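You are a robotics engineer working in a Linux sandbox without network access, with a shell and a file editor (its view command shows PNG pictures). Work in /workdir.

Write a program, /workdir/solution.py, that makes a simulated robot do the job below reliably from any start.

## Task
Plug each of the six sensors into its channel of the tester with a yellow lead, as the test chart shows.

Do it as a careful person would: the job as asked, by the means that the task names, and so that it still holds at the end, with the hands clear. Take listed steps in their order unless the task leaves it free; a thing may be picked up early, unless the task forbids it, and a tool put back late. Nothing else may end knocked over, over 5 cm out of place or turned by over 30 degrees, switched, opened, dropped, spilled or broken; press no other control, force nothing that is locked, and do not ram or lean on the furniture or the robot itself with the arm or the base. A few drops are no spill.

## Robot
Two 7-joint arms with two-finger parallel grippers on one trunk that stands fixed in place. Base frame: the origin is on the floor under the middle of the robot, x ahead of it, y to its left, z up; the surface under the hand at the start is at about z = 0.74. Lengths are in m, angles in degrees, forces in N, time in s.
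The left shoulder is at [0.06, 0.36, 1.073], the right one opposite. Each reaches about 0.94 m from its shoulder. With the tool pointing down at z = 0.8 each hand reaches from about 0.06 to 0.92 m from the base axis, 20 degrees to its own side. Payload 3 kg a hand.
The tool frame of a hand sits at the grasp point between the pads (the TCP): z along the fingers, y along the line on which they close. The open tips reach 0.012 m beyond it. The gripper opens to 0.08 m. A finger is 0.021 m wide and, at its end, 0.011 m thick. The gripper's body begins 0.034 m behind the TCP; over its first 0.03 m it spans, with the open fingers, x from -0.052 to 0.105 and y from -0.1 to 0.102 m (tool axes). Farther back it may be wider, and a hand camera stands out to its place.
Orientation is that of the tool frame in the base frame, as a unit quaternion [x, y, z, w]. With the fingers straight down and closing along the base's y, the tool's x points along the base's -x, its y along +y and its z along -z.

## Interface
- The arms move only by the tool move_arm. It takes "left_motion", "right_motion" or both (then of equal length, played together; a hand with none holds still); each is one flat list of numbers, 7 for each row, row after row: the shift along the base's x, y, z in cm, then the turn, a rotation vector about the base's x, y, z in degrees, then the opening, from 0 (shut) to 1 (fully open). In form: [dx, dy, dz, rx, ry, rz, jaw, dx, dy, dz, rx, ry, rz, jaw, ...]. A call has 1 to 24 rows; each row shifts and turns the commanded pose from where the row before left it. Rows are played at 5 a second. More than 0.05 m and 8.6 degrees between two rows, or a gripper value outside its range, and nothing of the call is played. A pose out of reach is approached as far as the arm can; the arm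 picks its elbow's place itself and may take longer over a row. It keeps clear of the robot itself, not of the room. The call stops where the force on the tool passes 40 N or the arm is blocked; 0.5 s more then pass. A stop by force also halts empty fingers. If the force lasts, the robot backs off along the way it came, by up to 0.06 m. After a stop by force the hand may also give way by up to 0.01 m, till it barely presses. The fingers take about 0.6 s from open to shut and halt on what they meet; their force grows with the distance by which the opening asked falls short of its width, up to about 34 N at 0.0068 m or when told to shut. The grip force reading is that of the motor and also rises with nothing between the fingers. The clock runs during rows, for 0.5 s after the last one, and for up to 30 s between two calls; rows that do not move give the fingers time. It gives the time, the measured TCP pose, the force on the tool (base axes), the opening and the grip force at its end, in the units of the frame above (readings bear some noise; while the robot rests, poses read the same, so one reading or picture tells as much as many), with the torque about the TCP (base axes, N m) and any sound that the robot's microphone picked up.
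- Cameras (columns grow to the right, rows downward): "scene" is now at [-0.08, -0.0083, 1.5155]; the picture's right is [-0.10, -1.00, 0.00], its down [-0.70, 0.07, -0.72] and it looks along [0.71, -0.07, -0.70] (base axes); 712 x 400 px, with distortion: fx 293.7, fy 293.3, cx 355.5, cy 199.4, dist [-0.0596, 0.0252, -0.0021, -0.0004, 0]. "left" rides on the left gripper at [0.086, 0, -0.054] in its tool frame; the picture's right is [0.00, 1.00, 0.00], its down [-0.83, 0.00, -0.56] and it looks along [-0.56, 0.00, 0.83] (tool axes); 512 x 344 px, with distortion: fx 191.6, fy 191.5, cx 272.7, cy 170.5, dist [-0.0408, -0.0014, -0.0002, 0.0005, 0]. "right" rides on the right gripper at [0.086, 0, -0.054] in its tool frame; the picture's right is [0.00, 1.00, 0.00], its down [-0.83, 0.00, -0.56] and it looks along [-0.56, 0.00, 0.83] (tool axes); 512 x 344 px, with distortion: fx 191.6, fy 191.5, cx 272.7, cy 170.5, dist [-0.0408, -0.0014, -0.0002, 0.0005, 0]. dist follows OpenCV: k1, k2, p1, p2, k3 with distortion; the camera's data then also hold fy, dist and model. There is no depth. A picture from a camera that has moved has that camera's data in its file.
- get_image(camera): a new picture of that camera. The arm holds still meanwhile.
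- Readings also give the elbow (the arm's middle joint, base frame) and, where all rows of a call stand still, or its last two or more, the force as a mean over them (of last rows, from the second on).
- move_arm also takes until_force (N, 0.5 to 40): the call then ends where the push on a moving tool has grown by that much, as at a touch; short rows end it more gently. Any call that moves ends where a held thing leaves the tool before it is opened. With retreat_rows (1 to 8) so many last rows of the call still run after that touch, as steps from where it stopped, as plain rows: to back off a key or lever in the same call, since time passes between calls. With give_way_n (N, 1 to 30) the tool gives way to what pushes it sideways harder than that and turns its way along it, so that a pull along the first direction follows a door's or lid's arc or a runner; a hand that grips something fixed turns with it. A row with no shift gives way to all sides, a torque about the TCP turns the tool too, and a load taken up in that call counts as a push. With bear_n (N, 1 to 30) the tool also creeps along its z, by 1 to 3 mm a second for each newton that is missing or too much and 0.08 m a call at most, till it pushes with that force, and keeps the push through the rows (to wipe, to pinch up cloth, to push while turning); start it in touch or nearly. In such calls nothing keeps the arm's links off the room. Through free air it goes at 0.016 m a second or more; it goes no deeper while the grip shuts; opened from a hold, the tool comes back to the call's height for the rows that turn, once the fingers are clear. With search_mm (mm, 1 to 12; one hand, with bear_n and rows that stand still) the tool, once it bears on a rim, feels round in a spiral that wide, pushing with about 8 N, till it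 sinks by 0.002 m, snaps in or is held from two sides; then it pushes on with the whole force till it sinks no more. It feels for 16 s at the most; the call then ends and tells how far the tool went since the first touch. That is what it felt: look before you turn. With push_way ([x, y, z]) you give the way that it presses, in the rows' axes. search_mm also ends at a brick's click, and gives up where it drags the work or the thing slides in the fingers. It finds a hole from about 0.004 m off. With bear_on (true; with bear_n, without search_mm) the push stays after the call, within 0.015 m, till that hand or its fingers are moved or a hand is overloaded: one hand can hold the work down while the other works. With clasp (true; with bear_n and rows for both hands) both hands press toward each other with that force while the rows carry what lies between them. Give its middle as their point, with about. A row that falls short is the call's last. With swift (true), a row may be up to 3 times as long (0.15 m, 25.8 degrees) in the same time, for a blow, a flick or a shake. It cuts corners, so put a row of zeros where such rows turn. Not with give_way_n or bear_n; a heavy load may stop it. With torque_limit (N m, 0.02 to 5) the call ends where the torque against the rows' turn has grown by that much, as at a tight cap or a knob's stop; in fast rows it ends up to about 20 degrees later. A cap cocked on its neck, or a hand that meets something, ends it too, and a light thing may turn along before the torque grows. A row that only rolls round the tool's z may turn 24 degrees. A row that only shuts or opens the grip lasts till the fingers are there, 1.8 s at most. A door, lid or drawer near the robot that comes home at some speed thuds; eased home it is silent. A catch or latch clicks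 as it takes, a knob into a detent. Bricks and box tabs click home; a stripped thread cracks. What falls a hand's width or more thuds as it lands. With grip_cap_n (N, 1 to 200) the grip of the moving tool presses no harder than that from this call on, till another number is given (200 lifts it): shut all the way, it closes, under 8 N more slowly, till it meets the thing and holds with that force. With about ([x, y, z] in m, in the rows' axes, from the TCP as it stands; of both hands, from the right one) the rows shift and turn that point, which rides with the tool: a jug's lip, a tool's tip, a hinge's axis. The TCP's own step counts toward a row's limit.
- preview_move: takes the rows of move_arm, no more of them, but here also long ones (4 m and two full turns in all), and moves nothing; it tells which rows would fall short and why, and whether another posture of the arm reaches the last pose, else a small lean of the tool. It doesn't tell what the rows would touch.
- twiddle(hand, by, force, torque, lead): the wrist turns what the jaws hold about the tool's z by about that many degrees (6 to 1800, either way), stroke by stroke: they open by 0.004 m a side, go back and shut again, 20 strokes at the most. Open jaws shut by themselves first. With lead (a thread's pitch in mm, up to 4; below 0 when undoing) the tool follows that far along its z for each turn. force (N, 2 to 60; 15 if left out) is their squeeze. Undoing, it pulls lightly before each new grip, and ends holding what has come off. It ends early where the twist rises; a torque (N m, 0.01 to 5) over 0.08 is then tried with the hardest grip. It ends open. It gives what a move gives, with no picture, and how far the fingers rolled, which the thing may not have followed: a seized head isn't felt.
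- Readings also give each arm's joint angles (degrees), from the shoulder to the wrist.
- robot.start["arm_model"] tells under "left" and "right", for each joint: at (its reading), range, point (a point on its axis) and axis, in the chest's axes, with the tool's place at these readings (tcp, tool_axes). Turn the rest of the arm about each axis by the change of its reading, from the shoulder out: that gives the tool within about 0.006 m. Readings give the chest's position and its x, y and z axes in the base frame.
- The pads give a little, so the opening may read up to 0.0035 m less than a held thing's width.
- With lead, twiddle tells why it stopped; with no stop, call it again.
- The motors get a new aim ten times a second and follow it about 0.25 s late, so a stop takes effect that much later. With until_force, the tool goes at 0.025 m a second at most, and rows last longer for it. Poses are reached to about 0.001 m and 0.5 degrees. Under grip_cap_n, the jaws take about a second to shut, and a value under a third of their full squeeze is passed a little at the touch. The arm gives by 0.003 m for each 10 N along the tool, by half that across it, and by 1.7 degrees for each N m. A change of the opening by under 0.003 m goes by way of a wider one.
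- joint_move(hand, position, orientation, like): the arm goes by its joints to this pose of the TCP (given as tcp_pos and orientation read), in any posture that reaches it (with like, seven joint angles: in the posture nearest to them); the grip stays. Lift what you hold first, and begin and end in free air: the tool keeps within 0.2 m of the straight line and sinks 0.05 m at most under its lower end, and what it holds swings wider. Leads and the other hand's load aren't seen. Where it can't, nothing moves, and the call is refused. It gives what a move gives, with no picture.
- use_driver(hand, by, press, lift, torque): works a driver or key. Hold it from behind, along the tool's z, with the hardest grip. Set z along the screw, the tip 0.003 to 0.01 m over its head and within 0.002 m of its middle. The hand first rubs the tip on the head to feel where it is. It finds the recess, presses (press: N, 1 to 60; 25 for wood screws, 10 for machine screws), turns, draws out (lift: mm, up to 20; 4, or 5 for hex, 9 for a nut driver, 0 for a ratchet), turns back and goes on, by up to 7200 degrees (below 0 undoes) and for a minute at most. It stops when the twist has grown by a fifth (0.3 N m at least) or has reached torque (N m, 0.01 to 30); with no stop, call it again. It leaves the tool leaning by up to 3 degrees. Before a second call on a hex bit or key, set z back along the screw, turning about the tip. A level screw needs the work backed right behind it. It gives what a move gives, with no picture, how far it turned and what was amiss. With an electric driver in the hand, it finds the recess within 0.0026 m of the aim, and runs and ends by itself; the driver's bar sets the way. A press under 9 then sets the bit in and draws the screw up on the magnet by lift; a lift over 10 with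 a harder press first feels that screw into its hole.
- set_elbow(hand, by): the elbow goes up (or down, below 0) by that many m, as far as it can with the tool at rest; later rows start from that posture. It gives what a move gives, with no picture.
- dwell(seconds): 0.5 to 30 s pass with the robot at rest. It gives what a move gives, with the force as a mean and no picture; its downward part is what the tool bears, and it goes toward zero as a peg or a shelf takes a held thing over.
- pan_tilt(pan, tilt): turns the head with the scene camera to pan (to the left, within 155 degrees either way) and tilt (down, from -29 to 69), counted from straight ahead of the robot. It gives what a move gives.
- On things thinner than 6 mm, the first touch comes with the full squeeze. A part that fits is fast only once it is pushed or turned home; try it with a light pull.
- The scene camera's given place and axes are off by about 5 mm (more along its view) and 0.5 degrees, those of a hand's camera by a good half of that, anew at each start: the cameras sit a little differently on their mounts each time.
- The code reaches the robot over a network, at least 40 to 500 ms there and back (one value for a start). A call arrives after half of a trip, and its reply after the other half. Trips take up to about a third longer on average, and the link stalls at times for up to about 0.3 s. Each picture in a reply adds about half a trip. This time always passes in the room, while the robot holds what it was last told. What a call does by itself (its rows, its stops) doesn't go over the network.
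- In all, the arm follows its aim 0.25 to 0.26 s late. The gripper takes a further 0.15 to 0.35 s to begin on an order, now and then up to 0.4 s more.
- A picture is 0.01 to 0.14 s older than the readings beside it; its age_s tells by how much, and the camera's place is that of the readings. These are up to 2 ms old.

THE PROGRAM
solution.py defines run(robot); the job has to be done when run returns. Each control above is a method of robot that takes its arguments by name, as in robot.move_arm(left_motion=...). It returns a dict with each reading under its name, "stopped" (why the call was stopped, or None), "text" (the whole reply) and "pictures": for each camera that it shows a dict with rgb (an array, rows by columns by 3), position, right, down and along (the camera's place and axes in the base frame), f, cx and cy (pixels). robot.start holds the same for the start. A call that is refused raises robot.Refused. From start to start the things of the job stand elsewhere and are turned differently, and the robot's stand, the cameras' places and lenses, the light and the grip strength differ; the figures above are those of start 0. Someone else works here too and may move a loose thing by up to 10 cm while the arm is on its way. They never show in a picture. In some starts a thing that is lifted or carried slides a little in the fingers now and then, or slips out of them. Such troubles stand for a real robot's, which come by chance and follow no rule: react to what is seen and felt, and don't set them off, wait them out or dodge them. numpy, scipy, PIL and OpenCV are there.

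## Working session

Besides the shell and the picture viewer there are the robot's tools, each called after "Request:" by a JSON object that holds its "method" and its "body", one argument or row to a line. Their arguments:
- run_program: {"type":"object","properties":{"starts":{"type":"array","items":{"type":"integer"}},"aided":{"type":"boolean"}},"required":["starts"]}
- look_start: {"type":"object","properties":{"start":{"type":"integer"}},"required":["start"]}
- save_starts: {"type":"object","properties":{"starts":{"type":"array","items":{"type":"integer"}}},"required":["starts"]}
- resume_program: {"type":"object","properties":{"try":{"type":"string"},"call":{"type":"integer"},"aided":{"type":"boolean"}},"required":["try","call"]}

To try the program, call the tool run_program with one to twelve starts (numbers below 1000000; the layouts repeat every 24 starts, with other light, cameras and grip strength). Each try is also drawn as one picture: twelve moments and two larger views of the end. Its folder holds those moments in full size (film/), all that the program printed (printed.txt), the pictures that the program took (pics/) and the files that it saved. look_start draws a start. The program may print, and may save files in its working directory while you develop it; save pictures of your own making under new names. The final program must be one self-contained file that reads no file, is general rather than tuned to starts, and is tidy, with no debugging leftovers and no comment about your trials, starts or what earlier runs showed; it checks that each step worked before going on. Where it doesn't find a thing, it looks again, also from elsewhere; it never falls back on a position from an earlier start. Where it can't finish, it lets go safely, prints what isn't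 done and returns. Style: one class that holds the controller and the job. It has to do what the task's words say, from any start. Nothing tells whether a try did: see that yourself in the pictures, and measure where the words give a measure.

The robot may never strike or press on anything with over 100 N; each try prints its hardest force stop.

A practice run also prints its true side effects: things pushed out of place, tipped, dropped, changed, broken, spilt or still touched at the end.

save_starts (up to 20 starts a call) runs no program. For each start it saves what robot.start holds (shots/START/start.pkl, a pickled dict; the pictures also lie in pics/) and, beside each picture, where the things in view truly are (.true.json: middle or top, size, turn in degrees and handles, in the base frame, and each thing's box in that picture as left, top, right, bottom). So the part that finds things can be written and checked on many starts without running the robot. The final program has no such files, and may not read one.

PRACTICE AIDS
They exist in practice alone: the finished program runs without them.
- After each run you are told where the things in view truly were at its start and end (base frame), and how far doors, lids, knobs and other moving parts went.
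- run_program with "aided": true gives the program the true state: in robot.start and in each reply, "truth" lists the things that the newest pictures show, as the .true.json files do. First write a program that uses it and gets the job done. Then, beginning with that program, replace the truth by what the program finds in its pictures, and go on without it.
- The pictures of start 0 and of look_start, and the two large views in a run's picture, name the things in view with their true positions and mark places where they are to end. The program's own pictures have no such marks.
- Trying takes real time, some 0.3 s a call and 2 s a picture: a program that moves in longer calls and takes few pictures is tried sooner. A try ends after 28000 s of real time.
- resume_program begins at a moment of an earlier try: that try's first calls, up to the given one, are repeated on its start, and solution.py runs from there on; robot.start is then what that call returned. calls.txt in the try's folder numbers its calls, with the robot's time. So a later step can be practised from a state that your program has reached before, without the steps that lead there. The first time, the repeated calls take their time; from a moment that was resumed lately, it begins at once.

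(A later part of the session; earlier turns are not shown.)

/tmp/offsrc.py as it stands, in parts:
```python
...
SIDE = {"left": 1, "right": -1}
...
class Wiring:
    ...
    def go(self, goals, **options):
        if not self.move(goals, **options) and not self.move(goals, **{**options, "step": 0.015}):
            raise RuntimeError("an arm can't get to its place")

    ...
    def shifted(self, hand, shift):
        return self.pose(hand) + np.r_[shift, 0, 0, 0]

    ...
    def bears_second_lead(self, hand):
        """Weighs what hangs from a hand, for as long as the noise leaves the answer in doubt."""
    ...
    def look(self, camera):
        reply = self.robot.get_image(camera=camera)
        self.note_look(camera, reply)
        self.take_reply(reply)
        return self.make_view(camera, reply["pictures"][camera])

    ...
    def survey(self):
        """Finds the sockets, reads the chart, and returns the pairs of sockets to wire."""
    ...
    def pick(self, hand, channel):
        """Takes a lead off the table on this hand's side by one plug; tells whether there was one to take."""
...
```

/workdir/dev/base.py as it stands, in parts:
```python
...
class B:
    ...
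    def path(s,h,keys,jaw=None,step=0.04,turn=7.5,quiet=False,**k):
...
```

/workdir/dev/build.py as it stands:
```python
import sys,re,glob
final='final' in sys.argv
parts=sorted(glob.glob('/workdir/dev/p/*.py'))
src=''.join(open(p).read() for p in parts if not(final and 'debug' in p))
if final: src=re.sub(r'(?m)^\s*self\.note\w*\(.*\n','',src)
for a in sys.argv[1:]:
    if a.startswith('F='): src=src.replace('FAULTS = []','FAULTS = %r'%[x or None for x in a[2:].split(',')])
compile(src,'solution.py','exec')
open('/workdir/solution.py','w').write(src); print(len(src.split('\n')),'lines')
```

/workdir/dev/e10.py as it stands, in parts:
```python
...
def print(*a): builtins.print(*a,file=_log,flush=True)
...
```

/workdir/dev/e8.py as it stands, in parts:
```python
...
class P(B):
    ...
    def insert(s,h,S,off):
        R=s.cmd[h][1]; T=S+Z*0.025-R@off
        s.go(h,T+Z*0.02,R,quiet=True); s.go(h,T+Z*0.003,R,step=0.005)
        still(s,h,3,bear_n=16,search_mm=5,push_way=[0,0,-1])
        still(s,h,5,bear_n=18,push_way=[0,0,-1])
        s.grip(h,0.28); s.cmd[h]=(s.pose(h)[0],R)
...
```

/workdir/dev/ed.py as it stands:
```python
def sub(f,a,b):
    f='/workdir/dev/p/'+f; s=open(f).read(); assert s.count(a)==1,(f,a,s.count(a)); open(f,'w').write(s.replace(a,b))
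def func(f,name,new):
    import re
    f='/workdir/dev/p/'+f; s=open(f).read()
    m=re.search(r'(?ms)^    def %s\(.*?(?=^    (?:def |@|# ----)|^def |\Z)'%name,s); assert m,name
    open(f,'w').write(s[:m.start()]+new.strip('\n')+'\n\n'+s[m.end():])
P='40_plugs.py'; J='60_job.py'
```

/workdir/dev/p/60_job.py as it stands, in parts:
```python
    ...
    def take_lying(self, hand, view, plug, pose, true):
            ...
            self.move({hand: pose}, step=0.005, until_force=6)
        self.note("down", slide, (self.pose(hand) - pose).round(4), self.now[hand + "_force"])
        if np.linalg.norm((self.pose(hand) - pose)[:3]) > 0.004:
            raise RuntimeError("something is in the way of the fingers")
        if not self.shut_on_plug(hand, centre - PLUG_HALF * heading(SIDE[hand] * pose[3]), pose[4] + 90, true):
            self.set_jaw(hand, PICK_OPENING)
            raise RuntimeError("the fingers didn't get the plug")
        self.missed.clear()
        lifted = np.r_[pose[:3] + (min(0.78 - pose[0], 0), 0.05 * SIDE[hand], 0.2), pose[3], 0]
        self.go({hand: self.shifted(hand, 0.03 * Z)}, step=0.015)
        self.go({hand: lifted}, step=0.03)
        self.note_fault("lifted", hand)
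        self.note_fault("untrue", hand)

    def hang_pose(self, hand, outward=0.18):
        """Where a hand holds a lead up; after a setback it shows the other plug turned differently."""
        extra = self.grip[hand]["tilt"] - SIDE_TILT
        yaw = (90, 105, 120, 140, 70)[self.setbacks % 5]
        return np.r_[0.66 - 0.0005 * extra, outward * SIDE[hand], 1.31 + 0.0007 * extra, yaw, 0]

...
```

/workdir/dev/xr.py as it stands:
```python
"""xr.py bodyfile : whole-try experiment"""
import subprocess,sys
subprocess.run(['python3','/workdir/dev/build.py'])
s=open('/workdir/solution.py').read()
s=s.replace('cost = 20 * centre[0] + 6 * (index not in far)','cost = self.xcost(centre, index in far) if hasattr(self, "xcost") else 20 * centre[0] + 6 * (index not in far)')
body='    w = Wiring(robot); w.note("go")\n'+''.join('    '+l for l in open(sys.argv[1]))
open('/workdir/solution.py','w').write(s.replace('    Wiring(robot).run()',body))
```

View /workdir/v/a.png

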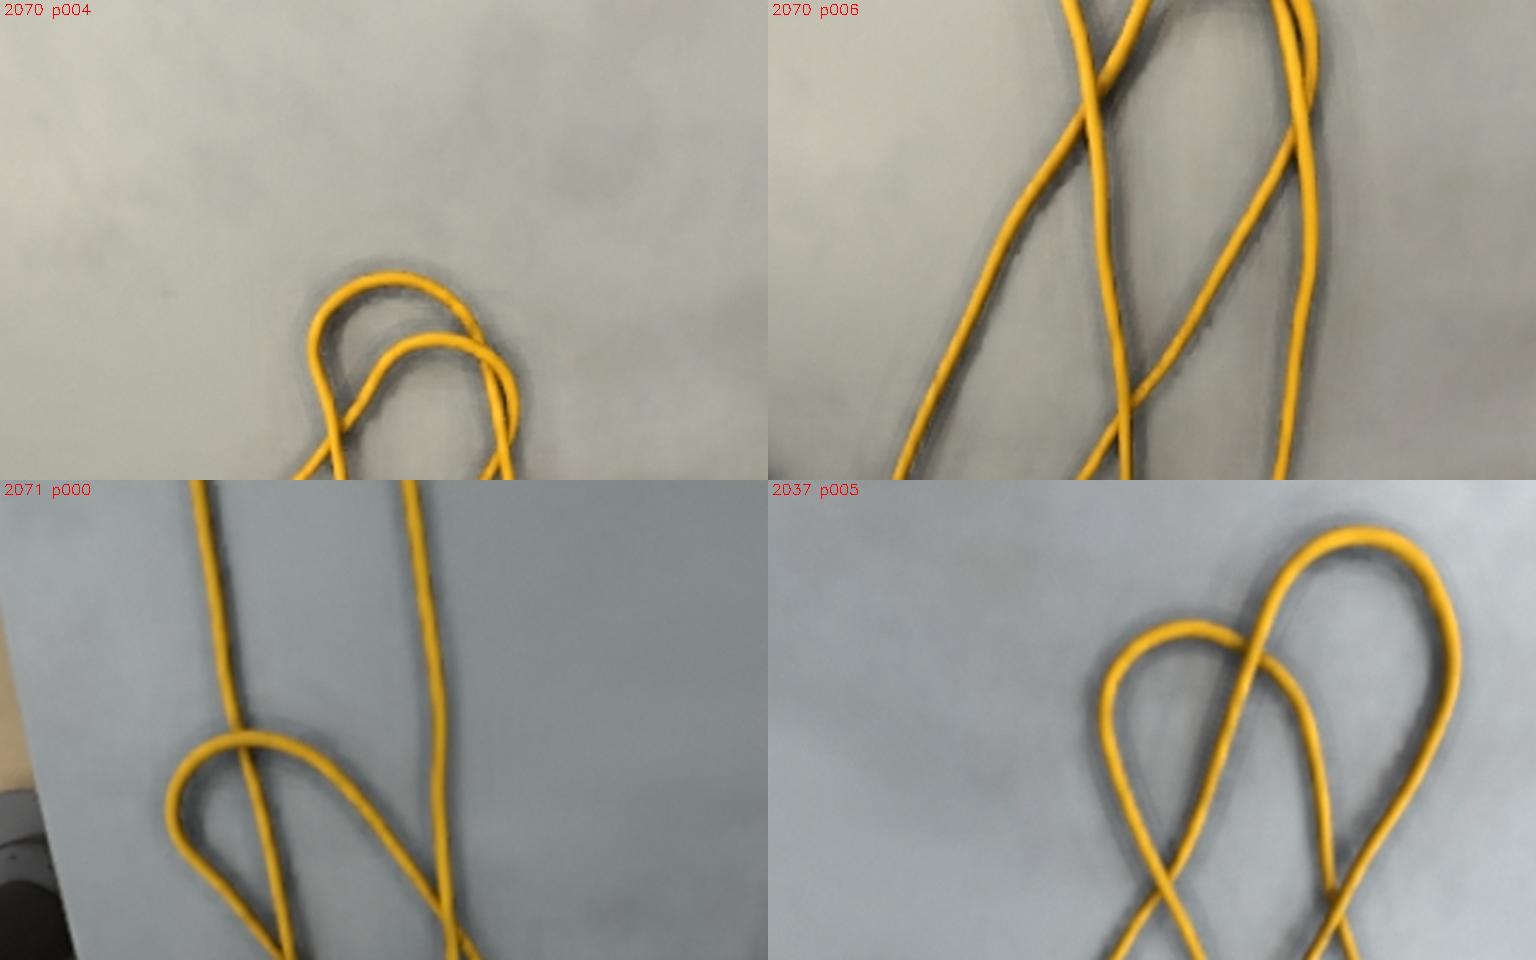

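```bash
cd /workdir/dev; cat > /tmp/e.py <<'EOF'
import sys; sys.path.insert(0,'/workdir/dev')
from ed import *
sub(J,'''        lifted = np.r_[pose[:3] + (min(0.78 - pose[0], 0), 0.05 * SIDE[hand], 0.2), pose[3], 0]
        self.go({hand: self.shifted(hand, 0.03 * Z)}, step=0.015)
        self.go({hand: lifted}, step=0.03)
''','''        self.draw_out(hand)
''')
sub(J,'''    def hang_pose(self''','''    def draw_out(self, hand):
        pose = self.pose(hand)
        lifted = np.r_[pose[:3] + (min(0.78 - pose[0], 0), 0.05 * SIDE[hand], 0.2), pose[3], 0]
        self.go({hand: self.shifted(hand, 0.03 * Z)}, step=0.015)
        self.go({hand: lifted}, step=0.03)

    def hang_pose(self''')
EOF
python3 /tmp/e.py; cd ..; cat > dev/x4.txt <<'EOF'
VARIANTS = [1]
key = int(abs(robot.start["left_force"][0] * 10) + abs(robot.start["right_force"][1] * 10) + abs(robot.start["left_force"][2] * 10))
v = VARIANTS[key % len(VARIANTS)]
w.xcost = lambda c, far: 20 * abs(c[0] - 0.72) + 6 * (not far)
w.survey()
def draw(hand):
    p = w.pose(hand)
    w.go({hand: w.shifted(hand, 0.02 * Z)}, step=0.015)
    if v == 1:
        w.go({hand: (0.57, 0.19, 0.79, p[3], p[4])}, step=0.02)
        w.go({hand: (0.54, -0.08, 0.82, 90, -20)}, step=0.02)
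        w.go({hand: (0.6, 0.08, 1.2, 90, 0)}, step=0.03)
    if v == 2:
        w.go({hand: (0.62, 0.2, 0.79, p[3], p[4])}, step=0.02)
        w.go({hand: (0.42, 0.08, 0.8, 110, -20)}, step=0.02)
        w.go({hand: (0.6, 0.2, 1.2, 90, 0)}, step=0.03)
    if v == 3:
        w.go({hand: (p[0], p[1] - 0.02, 0.86, p[3], -10)}, step=0.02)
        w.go({hand: (0.7, -0.08, 0.96, 90, 0)}, step=0.02)
        w.go({hand: (0.66, 0.1, 1.22, 90, 0)}, step=0.03)
w.draw_out = draw
w.pick("left", 2)
w.jaw["right"] = 0.6
w.go({"left": w.hang_pose("left", 0.29), "right": (0.45, -0.12, 1.02, 0, 75)}, step=0.035, least=18)
w.go({"left": w.hang_pose("left"), "right": (0.47, 0.2, 1.0, 0, 75)}, least=18)
w.bears_second_lead("left"); w.look("right")
print("variant", v, sorted(t["centre"][2] for t in w.truth if t["name"] == "test plug" and t["centre"][2] > 0.76))
EOF
python3 dev/xr.py dev/x4.txt
```

```text
1211 lines
```

Request:
{"method": "run_program", "body": {
  "starts": [2046,2070,2094,2118,2142,2095,2119,2143],
  "aided": true
}}

```text
start 2046: the program ran to its end; ended at 102 s after 41 calls; force stops 0; side effects: tw lead b is still touched; picture: runs/040_start2046/film.png
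truly, at the start (base frame, m): test lead middle [0.602, 0.345, 0.743]; test plug middle [0.585, 0.226, 0.747], turned 100.0 degrees; test plug middle [0.633, 0.229, 0.747], turned 79.0 degrees; test lead middle [0.762, 0.313, 0.744]; test plug middle [0.681, 0.225, 0.747], turned 140.0 degrees; test plug middle [0.722, 0.2, 0.747], turned 177.0 degrees; test lead middle [0.788, 0.322, 0.746]; test plug middle [0.766, 0.198, 0.747], turned 88.0 degrees; test plug middle [0.812, 0.213, 0.747], turned 111.0 degrees; test lead middle [0.571, -0.4, 0.743]; test plug middle [0.61, -0.287, 0.747], turned -97.0 degrees; test plug middle [0.651, -0.311, 0.747], turned -126.0 degrees; test lead middle [0.689, -0.343, 0.743]; test plug middle [0.698, -0.224, 0.747], turned -100.0 degrees; test plug middle [0.744, -0.237, 0.747], turned -119.0 degrees; test lead middle [0.835, -0.395, 0.743]
truly, at the end (base frame, m): test lead middle [0.591, 0.322, 0.743]; test plug middle [0.573, 0.216, 0.747], turned 74.0 degrees; test plug middle [0.586, 0.197, 0.747], turned -152.0 degrees; test lead middle [0.66, 0.226, 1.157]; test plug middle [0.652, 0.197, 1.019], turned -150.0 degrees; test plug middle [0.66, 0.178, 1.296], turned 91.0 degrees; test lead middle [0.662, 0.242, 0.994]; test plug middle [0.681, 0.228, 0.893], turned -132.0 degrees; test plug middle [0.659, 0.251, 0.861], turned -141.0 degrees; test lead middle [0.571, -0.4, 0.743]; test plug middle [0.61, -0.287, 0.747], turned -97.0 degrees; test plug middle [0.651, -0.311, 0.747], turned -126.0 degrees; test lead middle [0.689, -0.343, 0.743]; test plug middle [0.698, -0.224, 0.747], turned -100.0 degrees; test plug middle [0.744, -0.237, 0.747], turned -119.0 degrees; test lead middle [0.835, -0.395, 0.743]
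variant 1 [0.861, 0.893, 1.019, 1.296]

start 2070: the program ran to its end; ended at 99 s after 41 calls; force stops 0; side effects: tw lead b is still touched; picture: runs/040_start2070/film.png
truly, at the start (base frame, m): test lead middle [0.602, 0.345, 0.743]; test plug middle [0.585, 0.226, 0.747], turned 100.0 degrees; test plug middle [0.633, 0.229, 0.747], turned 79.0 degrees; test lead middle [0.762, 0.313, 0.744]; test plug middle [0.681, 0.225, 0.747], turned 140.0 degrees; test plug middle [0.722, 0.2, 0.747], turned 177.0 degrees; test lead middle [0.788, 0.322, 0.746]; test plug middle [0.766, 0.198, 0.747], turned 88.0 degrees; test plug middle [0.812, 0.213, 0.747], turned 111.0 degrees; test lead middle [0.571, -0.4, 0.743]; test plug middle [0.61, -0.287, 0.747], turned -97.0 degrees; test plug middle [0.651, -0.311, 0.747], turned -126.0 degrees; test lead middle [0.689, -0.343, 0.743]; test plug middle [0.698, -0.224, 0.747], turned -100.0 degrees; test plug middle [0.744, -0.237, 0.747], turned -119.0 degrees; test lead middle [0.835, -0.395, 0.743]
truly, at the end (base frame, m): test lead middle [0.593, 0.317, 0.743]; test plug middle [0.572, 0.216, 0.747], turned 41.0 degrees; test plug middle [0.583, 0.188, 0.747], turned -161.0 degrees; test lead middle [0.66, 0.225, 1.156]; test plug middle [0.647, 0.198, 1.016], turned -156.0 degrees; test plug middle [0.66, 0.176, 1.297], turned 90.0 degrees; test lead middle [0.664, 0.24, 0.992]; test plug middle [0.679, 0.226, 0.888], turned -137.0 degrees; test plug middle [0.662, 0.249, 0.863], turned -148.0 degrees; test lead middle [0.571, -0.4, 0.743]; test plug middle [0.61, -0.287, 0.747], turned -97.0 degrees; test plug middle [0.651, -0.311, 0.747], turned -126.0 degrees; test lead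 middle [0.689, -0.343, 0.743]; test plug middle [0.698, -0.224, 0.747], turned -100.0 degrees; test plug middle [0.744, -0.237, 0.747], turned -119.0 degrees; test lead middle [0.835, -0.395, 0.743]
variant 1 [0.863, 0.888, 1.016, 1.297]

start 2094: the program ran to its end; ended at 109 s after 41 calls; force stops 0; side effects: tw lead b is still touched; picture: runs/040_start2094/film.png
truly, at the start (base frame, m): test lead middle [0.602, 0.345, 0.743]; test plug middle [0.585, 0.226, 0.747], turned 100.0 degrees; test plug middle [0.633, 0.229, 0.747], turned 79.0 degrees; test lead middle [0.762, 0.313, 0.744]; test plug middle [0.681, 0.225, 0.747], turned 140.0 degrees; test plug middle [0.722, 0.2, 0.747], turned 177.0 degrees; test lead middle [0.788, 0.322, 0.746]; test plug middle [0.766, 0.198, 0.747], turned 88.0 degrees; test plug middle [0.812, 0.213, 0.747], turned 111.0 degrees; test lead middle [0.571, -0.4, 0.743]; test plug middle [0.61, -0.287, 0.747], turned -97.0 degrees; test plug middle [0.651, -0.311, 0.747], turned -126.0 degrees; test lead middle [0.689, -0.343, 0.743]; test plug middle [0.698, -0.224, 0.747], turned -100.0 degrees; test plug middle [0.744, -0.237, 0.747], turned -119.0 degrees; test lead middle [0.835, -0.395, 0.743]
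truly, at the end (base frame, m): test lead middle [0.591, 0.319, 0.743]; test plug middle [0.572, 0.215, 0.747], turned 78.0 degrees; test plug middle [0.585, 0.193, 0.747], turned -87.0 degrees; test lead middle [0.657, 0.227, 1.156]; test plug middle [0.658, 0.198, 1.019], turned -141.0 degrees; test plug middle [0.659, 0.178, 1.296], turned 89.0 degrees; test lead middle [0.658, 0.245, 0.993]; test plug middle [0.68, 0.234, 0.892], turned -123.0 degrees; test plug middle [0.654, 0.254, 0.862], turned -134.0 degrees; test lead middle [0.571, -0.4, 0.743]; test plug middle [0.61, -0.287, 0.747], turned -97.0 degrees; test plug middle [0.651, -0.311, 0.747], turned -126.0 degrees; test lead middle [0.689, -0.343, 0.743]; test plug middle [0.698, -0.224, 0.747], turned -100.0 degrees; test plug middle [0.744, -0.237, 0.747], turned -119.0 degrees; test lead middle [0.835, -0.395, 0.743]
variant 1 [0.862, 0.892, 1.019, 1.296]

start 2118: the program ran to its end; ended at 100 s after 40 calls; force stops 0; side effects: tw lead b is still touched; picture: runs/040_start2118/film.png
truly, at the start (base frame, m): test lead middle [0.602, 0.345, 0.743]; test plug middle [0.585, 0.226, 0.747], turned 100.0 degrees; test plug middle [0.633, 0.229, 0.747], turned 79.0 degrees; test lead middle [0.762, 0.313, 0.744]; test plug middle [0.681, 0.225, 0.747], turned 140.0 degrees; test plug middle [0.722, 0.2, 0.747], turned 177.0 degrees; test lead middle [0.788, 0.322, 0.746]; test plug middle [0.766, 0.198, 0.747], turned 88.0 degrees; test plug middle [0.812, 0.213, 0.747], turned 111.0 degrees; test lead middle [0.571, -0.4, 0.743]; test plug middle [0.61, -0.287, 0.747], turned -97.0 degrees; test plug middle [0.651, -0.311, 0.747], turned -126.0 degrees; test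 lead middle [0.689, -0.343, 0.743]; test plug middle [0.698, -0.224, 0.747], turned -100.0 degrees; test plug middle [0.744, -0.237, 0.747], turned -119.0 degrees; test lead middle [0.835, -0.395, 0.743]
truly, at the end (base frame, m): test lead middle [0.592, 0.331, 0.743]; test plug middle [0.579, 0.223, 0.747], turned 87.0 degrees; test plug middle [0.596, 0.207, 0.747], turned -79.0 degrees; test lead middle [0.658, 0.228, 1.158]; test plug middle [0.649, 0.198, 1.022], turned -158.0 degrees; test plug middle [0.659, 0.177, 1.299], turned 90.0 degrees; test lead middle [0.662, 0.244, 0.999]; test plug middle [0.68, 0.229, 0.897], turned -136.0 degrees; test plug middle [0.66, 0.253, 0.868], turned -146.0 degrees; test lead middle [0.571, -0.4, 0.743]; test plug middle [0.61, -0.287, 0.747], turned -97.0 degrees; test plug middle [0.651, -0.311, 0.747], turned -126.0 degrees; test lead middle [0.689, -0.343, 0.743]; test plug middle [0.698, -0.224, 0.747], turned -100.0 degrees; test plug middle [0.744, -0.237, 0.747], turned -119.0 degrees; test lead middle [0.835, -0.395, 0.743]
variant 1 [0.868, 0.897, 1.022, 1.299]

start 2142: the program ran to its end; ended at 104 s after 40 calls; force stops 0; side effects: tw lead b is still touched; picture: runs/040_start2142/film.png
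truly, at the start (base frame, m): test lead middle [0.602, 0.345, 0.743]; test plug middle [0.585, 0.226, 0.747], turned 100.0 degrees; test plug middle [0.633, 0.229, 0.747], turned 79.0 degrees; test lead middle [0.762, 0.313, 0.744]; test plug middle [0.681, 0.225, 0.747], turned 140.0 degrees; test plug middle [0.722, 0.2, 0.747], turned 177.0 degrees; test lead middle [0.788, 0.322, 0.746]; test plug middle [0.766, 0.198, 0.747], turned 88.0 degrees; test plug middle [0.812, 0.213, 0.747], turned 111.0 degrees; test lead middle [0.571, -0.4, 0.743]; test plug middle [0.61, -0.287, 0.747], turned -97.0 degrees; test plug middle [0.651, -0.311, 0.747], turned -126.0 degrees; test lead middle [0.689, -0.343, 0.743]; test plug middle [0.698, -0.224, 0.747], turned -100.0 degrees; test plug middle [0.744, -0.237, 0.747], turned -119.0 degrees; test lead middle [0.835, -0.395, 0.743]
truly, at the end (base frame, m): test lead middle [0.591, 0.327, 0.743]; test plug middle [0.574, 0.219, 0.747], turned 79.0 degrees; test plug middle [0.589, 0.202, 0.747], turned -35.0 degrees; test lead middle [0.66, 0.224, 1.157]; test plug middle [0.653, 0.195, 1.019], turned -150.0 degrees; test plug middle [0.661, 0.176, 1.296], turned 88.0 degrees; test lead middle [0.662, 0.241, 0.995]; test plug middle [0.681, 0.228, 0.893], turned -131.0 degrees; test plug middle [0.659, 0.25, 0.863], turned -141.0 degrees; test lead middle [0.571, -0.4, 0.743]; test plug middle [0.61, -0.287, 0.747], turned -97.0 degrees; test plug middle [0.651, -0.311, 0.747], turned -126.0 degrees; test lead middle [0.689, -0.343, 0.743]; test plug middle [0.698, -0.224, 0.747], turned -100.0 degrees; test plug middle [0.744, -0.237, 0.747], turned -119.0 degrees; test lead middle [0.835, -0.395, 0.743]
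variant 1 [0.863, 0.893, 1.019, 1.296]

start 2095: the program ran to its end; ended at 100 s after 40 calls; force stops 0; side effects: tw lead b is still touched; picture: runs/040_start2095/film.png
truly, at the start (base frame, m): test lead middle [0.624, 0.328, 0.743]; test plug middle [0.614, 0.209, 0.747], turned 89.0 degrees; test plug middle [0.662, 0.215, 0.747], turned 96.0 degrees; test lead middle [0.639, 0.243, 0.744]; test plug middle [0.684, 0.132, 0.747], turned 81.0 degrees; test plug middle [0.724, 0.158, 0.747], turned 23.0 degrees; test lead middle [0.79, 0.32, 0.743]; test plug middle [0.767, 0.202, 0.747], turned 97.0 degrees; test plug middle [0.815, 0.203, 0.747], turned 76.0 degrees; test lead middle [0.648, -0.411, 0.743]; test plug middle [0.616, -0.296, 0.747], turned -80.0 degrees; test plug middle [0.664, -0.293, 0.747], turned -99.0 degrees; test lead middle [0.732, -0.341, 0.743]; test plug middle [0.699, -0.226, 0.747], turned -80.0 degrees; test plug middle [0.747, -0.223, 0.747], turned -99.0 degrees; test lead middle [0.871, -0.334, 0.743]
truly, at the end (base frame, m): test lead middle [0.488, 0.123, 0.717]; test plug middle [0.595, 0.13, 0.747], turned 96.0 degrees; test plug middle [0.593, 0.164, 0.747], turned 117.0 degrees; test lead middle [0.67, 0.242, 1.145]; test plug middle [0.659, 0.245, 0.934], turned -41.0 degrees; test plug middle [0.66, 0.176, 1.296], turned 90.0 degrees; test lead middle [0.79, 0.32, 0.743]; test plug middle [0.767, 0.202, 0.747], turned 97.0 degrees; test plug middle [0.815, 0.203, 0.747], turned 76.0 degrees; test lead middle [0.648, -0.411, 0.743]; test plug middle [0.616, -0.296, 0.747], turned -80.0 degrees; test plug middle [0.664, -0.293, 0.747], turned -99.0 degrees; test lead middle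 [0.732, -0.341, 0.743]; test plug middle [0.699, -0.226, 0.747], turned -80.0 degrees; test plug middle [0.747, -0.223, 0.747], turned -99.0 degrees; test lead middle [0.871, -0.334, 0.743]
variant 1 [0.934, 1.296]

start 2119: the program ran to its end; ended at 100 s after 40 calls; force stops 0; side effects: tw lead b is still touched; picture: runs/040_start2119/film.png
truly, at the start (base frame, m): test lead middle [0.624, 0.328, 0.743]; test plug middle [0.614, 0.209, 0.747], turned 89.0 degrees; test plug middle [0.662, 0.215, 0.747], turned 96.0 degrees; test lead middle [0.639, 0.243, 0.744]; test plug middle [0.684, 0.132, 0.747], turned 81.0 degrees; test plug middle [0.724, 0.158, 0.747], turned 23.0 degrees; test lead middle [0.79, 0.32, 0.743]; test plug middle [0.767, 0.202, 0.747], turned 97.0 degrees; test plug middle [0.815, 0.203, 0.747], turned 76.0 degrees; test lead middle [0.648, -0.411, 0.743]; test plug middle [0.616, -0.296, 0.747], turned -80.0 degrees; test plug middle [0.664, -0.293, 0.747], turned -99.0 degrees; test lead middle [0.732, -0.341, 0.743]; test plug middle [0.699, -0.226, 0.747], turned -80.0 degrees; test plug middle [0.747, -0.223, 0.747], turned -99.0 degrees; test lead middle [0.871, -0.334, 0.743]
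truly, at the end (base frame, m): test lead middle [0.691, 0.27, 0.745]; test plug middle [0.636, 0.157, 0.748], turned 66.0 degrees; test plug middle [0.629, 0.19, 0.747], turned 22.0 degrees; test lead middle [0.669, 0.243, 1.148]; test plug middle [0.66, 0.245, 0.938], turned -20.0 degrees; test plug middle [0.659, 0.178, 1.297], turned 90.0 degrees; test lead middle [0.79, 0.32, 0.743]; test plug middle [0.767, 0.202, 0.747], turned 97.0 degrees; test plug middle [0.815, 0.203, 0.747], turned 76.0 degrees; test lead middle [0.648, -0.411, 0.743]; test plug middle [0.616, -0.296, 0.747], turned -80.0 degrees; test plug middle [0.664, -0.293, 0.747], turned -99.0 degrees; test lead middle [0.732, -0.341, 0.743]; test plug middle [0.699, -0.226, 0.747], turned -80.0 degrees; test plug middle [0.747, -0.223, 0.747], turned -99.0 degrees; test lead middle [0.871, -0.334, 0.743]
variant 1 [0.938, 1.297]

start 2143: the program ran to its end; ended at 94 s after 40 calls; force stops 0; side effects: tw lead b is still touched; picture: runs/040_start2143/film.png
truly, at the start (base frame, m): test lead middle [0.624, 0.328, 0.743]; test plug middle [0.614, 0.209, 0.747], turned 89.0 degrees; test plug middle [0.662, 0.215, 0.747], turned 96.0 degrees; test lead middle [0.639, 0.243, 0.744]; test plug middle [0.684, 0.132, 0.747], turned 81.0 degrees; test plug middle [0.724, 0.158, 0.747], turned 23.0 degrees; test lead middle [0.79, 0.32, 0.743]; test plug middle [0.767, 0.202, 0.747], turned 97.0 degrees; test plug middle [0.815, 0.203, 0.747], turned 76.0 degrees; test lead middle [0.648, -0.411, 0.743]; test plug middle [0.616, -0.296, 0.747], turned -80.0 degrees; test plug middle [0.664, -0.293, 0.747], turned -99.0 degrees; test lead middle [0.732, -0.341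, 0.743]; test plug middle [0.699, -0.226, 0.747], turned -80.0 degrees; test plug middle [0.747, -0.223, 0.747], turned -99.0 degrees; test lead middle [0.871, -0.334, 0.743]
truly, at the end (base frame, m): test lead middle [0.501, 0.119, 0.72]; test plug middle [0.604, 0.135, 0.748], turned 177.0 degrees; test plug middle [0.605, 0.162, 0.747], turned 32.0 degrees; test lead middle [0.67, 0.246, 1.151]; test plug middle [0.659, 0.25, 0.941], turned -45.0 degrees; test plug middle [0.66, 0.18, 1.298], turned 90.0 degrees; test lead middle [0.79, 0.32, 0.743]; test plug middle [0.767, 0.202, 0.747], turned 97.0 degrees; test plug middle [0.815, 0.203, 0.747], turned 76.0 degrees; test lead middle [0.648, -0.411, 0.743]; test plug middle [0.616, -0.296, 0.747], turned -80.0 degrees; test plug middle [0.664, -0.293, 0.747], turned -99.0 degrees; test lead middle [0.732, -0.341, 0.743]; test plug middle [0.699, -0.226, 0.747], turned -80.0 degrees; test plug middle [0.747, -0.223, 0.747], turned -99.0 degrees; test lead middle [0.871, -0.334, 0.743]
variant 1 [0.941, 1.298]
```

```bash
cd /workdir/dev; ls; wc -l p/*.py; cat build.py; cat x4.txt; cat xr.py
```

```text
base.py
build.py
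cases.py
crop.py
e1.py
e10.py
e2.py
e3.py
e4.py
e5.py
e6.py
e7.py
e8.py
e9.py
ed.py
exp_tangle.py
geo.py
k1.py
kin.py
lay.py
mont.py
mp.py
mq.py
off.py
p
p_022
p_023
p_030
r1.py
r2.py
r3.py
rod.py
sm.py
sm2.py
sol_022.py
sol_023.py
t1.py
t10.py
t11.py
t12.py
t13.py
t14.py
t15.py
t16.py
t17.py
t18.py
t19.py
t2.py
t20.py
t21.py
t22.py
t23.py
t24.py
t25.py
t3.py
t4.py
t5.py
t6.py
t7.py
t8.py
t9.py
x1.txt
x2.txt
x3.txt
x4.txt
xp.py
xr.py
xs.py
z1.py
  133 p/00_head.py
  127 p/05_control.py
   44 p/08_debug.py
   23 p/10_view.py
   80 p/20_sockets.py
   93 p/30_chart.py
  141 p/40_plugs.py
   38 p/50_room.py
  531 p/60_job.py
 1210 total
import sys,re,glob
final='final' in sys.argv
parts=sorted(glob.glob('/workdir/dev/p/*.py'))
src=''.join(open(p).read() for p in parts if not(final and 'debug' in p))
if final: src=re.sub(r'(?m)^\s*self\.note\w*\(.*\n','',src)
for a in sys.argv[1:]:
    if a.startswith('F='): src=src.replace('FAULTS = []','FAULTS = %r'%[x or None for x in a[2:].split(',')])
compile(src,'solution.py','exec')
open('/workdir/solution.py','w').write(src); print(len(src.split('\n')),'lines')
VARIANTS = [1]
key = int(abs(robot.start["left_force"][0] * 10) + abs(robot.start["right_force"][1] * 10) + abs(robot.start["left_force"][2] * 10))
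v = VARIANTS[key % len(VARIANTS)]
w.xcost = lambda c, far: 20 * abs(c[0] - 0.72) + 6 * (not far)
w.survey()
def draw(hand):
    p = w.pose(hand)
    w.go({hand: w.shifted(hand, 0.02 * Z)}, step=0.015)
    if v == 1:
        w.go({hand: (0.57, 0.19, 0.79, p[3], p[4])}, step=0.02)
        w.go({hand: (0.54, -0.08, 0.82, 90, -20)}, step=0.02)
        w.go({hand: (0.6, 0.08, 1.2, 90, 0)}, step=0.03)
    if v == 2:
        w.go({hand: (0.62, 0.2, 0.79, p[3], p[4])}, step=0.02)
        w.go({hand: (0.42, 0.08, 0.8, 110, -20)}, step=0.02)
        w.go({hand: (0.6, 0.2, 1.2, 90, 0)}, step=0.03)
    if v == 3:
        w.go({hand: (p[0], p[1] - 0.02, 0.86, p[3], -10)}, step=0.02)
        w.go({hand: (0.7, -0.08, 0.96, 90, 0)}, step=0.02)
        w.go({hand: (0.66, 0.1, 1.22, 90, 0)}, step=0.03)
w.draw_out = draw
w.pick("left", 2)
w.jaw["right"] = 0.6
w.go({"left": w.hang_pose("left", 0.29), "right": (0.45, -0.12, 1.02, 0, 75)}, step=0.035, least=18)
w.go({"left": w.hang_pose("left"), "right": (0.47, 0.2, 1.0, 0, 75)}, least=18)
w.bears_second_lead("left"); w.look("right")
print("variant", v, sorted(t["centre"][2] for t in w.truth if t["name"] == "test plug" and t["centre"][2] > 0.76))
"""xr.py bodyfile : whole-try experiment"""
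import subprocess,sys
subprocess.run(['python3','/workdir/dev/build.py'])
s=open('/workdir/solution.py').read()
s=s.replace('cost = 20 * centre[0] + 6 * (index not in far)','cost = self.xcost(centre, index in far) if hasattr(self, "xcost") else 20 * centre[0] + 6 * (index not in far)')
body='    w = Wiring(robot); w.note("go")\n'+''.join('    '+l for l in open(sys.argv[1]))
open('/workdir/solution.py','w').write(s.replace('    Wiring(robot).run()',body))
```

```bash
cd /workdir/dev; cat p/00_head.py p/05_control.py p/08_debug.py
```

```text
"""Wires six sensors to the channels of a tester, as the test chart shows.

For each lead one hand lifts a plug off the table, the other hand takes the plug that then hangs
below it, and the two plug their ends into the channel and the sensor.
"""
import itertools

import cv2
import numpy as np
from scipy import ndimage
from scipy.optimize import least_squares, linear_sum_assignment
from scipy.spatial.transform import Rotation

HANDS = ("left", "right")
OTHER = {"left": "right", "right": "left"}
SIDE = {"left": 1, "right": -1}
X, Y, Z = np.eye(3)
FLIP = np.diag([1.0, -1, -1])

# Sizes of the parts (m).
TABLE = 0.74
SOCKET_HEIGHT = 0.061
SEAT_DEPTH = 0.009
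PITCH = 0.048
PLUG_HALF = 0.025
BODY_HALF = 0.0063
LEAD_WIDTH = 0.0475

# Weight of a lead (N).
LEAD_WEIGHT = 0.31

# Corners of a plug's bevelled body, of its boot and of the first bit of cable, with z along the pin (m).
RING = np.array([(np.cos(a), np.sin(a), 0) for a in np.arange(12) * np.pi / 6])
BODY = np.array([np.multiply(signs, (0.0051, 0.0051, 0.0117) + bevel) - 0.0009 * Z
                 for signs in itertools.product((-1, 1), repeat=3) for bevel in 0.0012 * np.eye(3)])
BOOT = np.r_[0.004 * RING - 0.0138 * Z, 0.0025 * RING - 0.0237 * Z]
CABLE = np.r_[0.0021 * RING - 0.0237 * Z, 0.0021 * RING - 0.046 * Z]

# Leeway of a plug's fitted pose along and about the base's axes (mm, degrees).
LYING = (9, 9, 0.01, 0.01, 0.01, 20)
HANGING = (9, 9, 9, 4, 4, 40)

# Tilts of a hand that holds a plug upright: at the tester and at the sensors.
SIDE_TILT = 59
FRONT_TILT = 66

# Gap between the fingers as they come down on a lying plug, and how far above its centre an upright one is held (m).
PICK_OPENING = 0.025
GRIP_HEIGHT = 0.0055

# Height of the lower plug of a lead that is held up (m).
HANG_HEIGHT = 0.94

# The arms' posture at rest, with the wrist bent down (degrees).
HOME_JOINTS = [6, -10, 0, 126, -15, 66, -77]

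HUES = {"red": 0, "yellow": 44, "green": 135, "blue": 220, "purple": 280}


def unit(v):
    v = np.asarray(v, float)
    return v / np.linalg.norm(v, axis=-1, keepdims=True)


def turn(axis, degrees):
    return Rotation.from_rotvec(np.asarray(axis, float) * degrees, degrees=True).as_matrix()


def heading(degrees):
    return turn(Z, degrees)[:, 0]


def bearing(v):
    return np.degrees(np.arctan2(v[1], v[0]))


def wrap(degrees, period=360):
    return (degrees + period / 2) % period - period / 2


def to_pixels(view, points):
    """Columns and rows at which a view shows points of the base frame."""
    c = (np.asarray(points, float) - view["place"]) @ view["axes"]
    depth = np.maximum(c[..., 2], 1e-3)
    x, y = c[..., 0] / depth, c[..., 1] / depth
    k1, k2, p1, p2, k3 = view["dist"]
    r = np.minimum(x * x + y * y, 4.0)
    gain = 1 + r * (k1 + r * (k2 + r * k3))
    u = view["f"] * (x * gain + 2 * p1 * x * y + p2 * (r + 2 * x * x)) + view["cx"]
    v = view["fy"] * (y * gain + p1 * (r + 2 * y * y) + 2 * p2 * x * y) + view["cy"]
    return np.stack([u, v], -1)


def to_rays(view, pixels):
    matrix = np.array([[view["f"], 0, view["cx"]], [0, view["fy"], view["cy"]], [0, 0, 1]])
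    flat = cv2.undistortPointsIter(np.asarray(pixels, float).reshape(-1, 1, 2), matrix, np.asarray(view["dist"], float),
                                   None, None, (3, 30, 1e-9)).reshape(-1, 2)
    return unit(np.c_[flat, np.ones(len(flat))] @ view["axes"].T)


def sample(view, image, points, outside=0.0):
    """Values of an image of this view at points of the base frame."""
    pixels = to_pixels(view, points).astype(np.float32)
    shape = pixels.shape[:-1]
    pixels = pixels.reshape(-1, 2)
    count = len(pixels)
    pixels = np.resize(pixels, (-(-count // 512), 512, 2))
    values = cv2.remap(image, pixels, None, cv2.INTER_LINEAR, borderValue=(outside,) * 3)
    return values.reshape(-1, *image.shape[2:])[:count].reshape(*shape, *image.shape[2:])


def grid(middle, half_rows, half_columns, step, down=-X, right=-Y):
    """Points of a plane, laid out as a picture; level planes have ahead at the top."""
    rows, columns = (np.arange(-round(h / step), round(h / step) + 1) * step for h in (half_rows, half_columns))
    return np.asarray(middle) + rows[:, None, None] * down + columns[None, :, None] * right


def match(image, template):
    pad = template.shape[0] // 2
    image = cv2.copyMakeBorder(image.astype(np.float32), pad, pad, pad, pad, cv2.BORDER_REPLICATE)
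    return cv2.matchTemplate(image, template.astype(np.float32), cv2.TM_CCOEFF_NORMED)


def peaks(score, spacing, floor):
    rows, columns = np.nonzero((score == ndimage.maximum_filter(score, spacing)) & (score > floor))
    return sorted(zip(rows, columns), key=lambda at: -score[at])


def colour_name(rgb):
    hue, saturation, _ = cv2.cvtColor(np.float32([[rgb]]), cv2.COLOR_RGB2HSV)[0, 0]
    return "white" if saturation < 0.3 else min(HUES, key=lambda name: abs(wrap(hue - HUES[name])))


class Wiring:
    """The controller and the job.

    A pose is x, y, z, yaw, tilt and roll. At yaw 0 the hand's camera is ahead of the fingers, and yaw turns it toward
    the hand's own side; tilt swings the fingers from straight down toward the camera's side. Sockets 0 to 5 are the
    tester's and 6 to 11 the sensors', each from left to right. A step that fails raises RuntimeError.
    """

    def __init__(self, robot):
        self.robot = robot
        self.now = robot.start
        self.jaw = dict.fromkeys(HANDS, 1.0)
        self.grip = dict.fromkeys(HANDS)
        self.seat = {hand: np.zeros(6) for hand in HANDS}
        self.table_colour = {}
        self.sockets = self.board = self.upper = None
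        self.seated = {}
        self.route = []
        self.missed = []
        self.heard = []
        self.setbacks = 0
        self.lower_height = HANG_HEIGHT

    # ---- Arms

    def pose(self, hand):
        axes = Rotation.from_quat(self.now[hand + "_orientation"]).as_matrix()
        yaw, roll, tilt = Rotation.from_matrix(axes @ FLIP).as_euler("ZXY", degrees=True)
        return np.r_[self.now[hand + "_tcp_pos"], wrap(SIDE[hand] * yaw - 118) + 118, -tilt, roll]

    @staticmethod
    def tool_axes(hand, pose):
        return Rotation.from_euler("ZXY", (SIDE[hand] * pose[3], pose[5], -pose[4]), degrees=True).as_matrix() @ FLIP

    def width(self, hand):
        return self.now[hand + "_gripper_width"]

    def take_reply(self, reply):
        """Keeps the readings and sounds of a reply and checks that the held plugs are still there."""
        self.now = {**self.now, **reply}
        self.note_reply(reply)
        for line in reply["text"].splitlines():
            if line.startswith("heard:"):
                self.heard += line[6:].replace(",", " ").split()
        stopped = reply.get("stopped") or ""
        lost = [hand for hand in HANDS if self.grip[hand]
                and (self.width(hand) < 0.0008 or "left the tool" in stopped and f"{hand} hand" in stopped)]
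        for hand in HANDS:
            if hand in lost:
                self.grip[hand] = None
            elif self.grip[hand] and self.width(hand) < 0.0095:
                self.grip[hand]["true"] = False
        if lost:
            raise RuntimeError(f"a plug slipped out of the {lost[0]} hand")

    def play(self, rows, **options):
        motions = {hand + "_motion": [float(value) for row in rows[hand] for value in (*row, self.jaw[hand])] for hand in rows}
        self.take_reply(self.robot.move_arm(**motions, **options))

    def rows_along(self, hand, poses):
        axes = [self.tool_axes(hand, pose) for pose in poses]
        return [np.r_[100 * (poses[k + 1][:3] - poses[k][:3]), Rotation.from_matrix(axes[k + 1] @ axes[k].T).as_rotvec(degrees=True)]
                for k in range(len(poses) - 1)]

    def move(self, goals, step=0.045, least=1, **options):
        """Takes the hands smoothly to their poses in at least so many rows; tells whether they got there."""
        starts = {hand: self.pose(hand) for hand in goals}
        ways = {hand: np.r_[goal, np.zeros(6 - len(goal))] - starts[hand] for hand, goal in goals.items()}
        count = 1.6 * max(max(np.linalg.norm(way[:3]) / step, np.linalg.norm(way[3:]) / 8) for way in ways.values())
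        calls = int(count // 24) + 1
        ease = 0.5 - 0.5 * np.cos(np.linspace(0, np.pi, max(int(count / calls) + 1, least) + 1))
        for call in range(calls):
            shares = (call + ease[:, None]) / calls
            self.play({hand: self.rows_along(hand, starts[hand] + shares * ways[hand]) for hand in goals}, **options)
            if self.now["stopped"]:
                return False
        errors = [self.pose(hand) - starts[hand] - ways[hand] for hand in goals]
        self.note("   moved", {h[0]: np.round(self.pose(h), 3).tolist() for h in goals}, [np.round(e[:3] * 1000).tolist() for e in errors], [np.round(self.now[h + "_joint angles"]).astype(int).tolist() for h in goals])
        return all(np.linalg.norm(error[:3]) < 0.02 and np.linalg.norm(error[3:]) < 6 for error in errors)

    def go(self, goals, **options):
        if not self.move(goals, **options) and not self.move(goals, **{**options, "step": 0.015}):
            raise RuntimeError("an arm can't get to its place")

    def settle(self, hand, goal):
        """Takes out what is left of the way to a pose."""
        for _ in range(2):
            if np.linalg.norm(self.pose(hand)[:3] - goal[:3]) > 0.001:
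                self.move({hand: goal}, step=0.005, least=2)

    def shifted(self, hand, shift):
        return self.pose(hand) + np.r_[shift, 0, 0, 0]

    def hold_still(self, hand, rows, **options):
        self.play({hand: np.zeros((rows, 6))}, **options)

    def set_jaw(self, hand, opening):
        self.grip[hand] = None
        self.jaw[hand] = opening / 0.08
        self.hold_still(hand, 2)

    def shut_on_plug(self, hand, tip, tilt, true=True):
        """Shuts the fingers on a plug whose pin ends at tip and stands upright at that tilt of the hand."""
        self.set_jaw(hand, 0)
        self.hold_still(hand, 1)
        self.note("shut", hand, self.width(hand), self.now[hand + "_finger_force"])
        if not 0.0105 < self.width(hand) < 0.0148:
            return False
        pose = self.pose(hand)
        self.grip[hand] = {"tip": (tip - pose[:3]) @ self.tool_axes(hand, pose) * (1, 0, 1), "tilt": tilt, "true": true, "tries": 0}
        return True

    def bears_second_lead(self, hand):
        """Weighs what hangs from a hand, for as long as the noise leaves the answer in doubt."""
        excess = []
        while len(excess) < 6 and abs(sum(excess)) <= 0.11 * np.sqrt(len(excess)):
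            self.take_reply(self.robot.dwell(seconds=6))
            excess.append(-self.now[hand + "_mean force"][2] - 1.5 * LEAD_WEIGHT)
        self.note("weigh", hand, np.round(np.add(excess, 1.5 * LEAD_WEIGHT), 2).tolist())
        return sum(excess) > 0

    def can_reach(self, hand, goal):
        rows = self.rows_along(hand, np.linspace(self.pose(hand), goal, 7))
        reply = self.robot.preview_move(**{hand + "_motion": [float(value) for row in rows for value in (*row, self.jaw[hand])]})
        self.note("preview", reply["text"][:200])
        return "fall short" not in reply["text"]

    def note(self, *a):
        if not hasattr(self, "logf"):
            self.logf = open("log.txt", "w"); self.npic = 0; self.ncall = 0
            np.set_printoptions(precision=4, suppress=True, linewidth=200, legacy="1.25")
        print("%6.1f" % self.now["time"], *a, file=self.logf, flush=True)
        if str(a[0]).startswith("!!"): print("%.0f" % self.now["time"], *a)

    def note_reply(self, reply):
        extra = [l for l in reply["text"].split("\n") if not l.startswith(("left_", "right_", "time", "chest", "head", "left joints", "right joints", "stops so far"))]
        if extra and not reply.get("pictures"): self.note("  >>", " | ".join(extra)[:330])

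    def note_look(self, camera, reply):
        import pickle
        self.note("  pic", getattr(self, "npic", 0), camera, [(t["centre"], t["yaw"], t["tilt"]) for t in reply.get("truth") or [] if t["name"] == "test plug" and t["centre"][2] > 0.85])
        pickle.dump((reply["pictures"][camera], {k: v for k, v in self.now.items() if k not in ("pictures", "truth")}, reply.get("truth"), dict(self.seat), dict(self.table_colour), self.sockets), open("p%03d.pkl" % self.npic, "wb"))
        self.npic += 1
        self.truth = reply.get("truth")

    def note_held(self, hand):
        if not self.robot.start.get("truth"): return
        self.look(hand)
        pose = self.pose(hand); R = self.tool_axes(hand, pose); g = self.grip[hand]
        up = np.array([np.sin(np.radians(g["tilt"])), 0, -np.cos(np.radians(g["tilt"]))])
        mine = pose[:3] + R @ (g["tip"] + 0.025 * up)
        t = min([t for t in self.truth if t["name"] == "test plug"], key=lambda t: np.linalg.norm(t["centre"] - mine), default=None)
        if t: self.note("HELD", hand, "true-mine", ((t["centre"] - mine) * 1000).round(1), "tilt", t["tilt"], "yaw", t["yaw"])


    FAULTS = []
    fault = None

    def note_connect(self):
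        self.nconn = getattr(self, "nconn", -1) + 1
        key = int(abs(self.robot.start["left_tcp_pos"][0] * 1e4 + 0.5)) + int(abs(self.robot.start["right_tcp_pos"][1] * 1e4))
        self.fault = self.FAULTS[(key + self.nconn) % len(self.FAULTS)] if self.FAULTS and self.nconn < 6 else None

    def note_fault(self, tag, hand):
        if tag != self.fault: return
        self.fault = None
        self.note("!! FAULT", self.nconn, tag, hand)
        if tag == "untrue":
            self.grip[hand]["true"] = False; return
        self.robot.move_arm(**{hand + "_motion": [0, 0, 0, 0, 0, 0, 0.5] * 6})
        self.take_reply(self.robot.move_arm(**{hand + "_motion": [0.0] * 7 * 6}))
```

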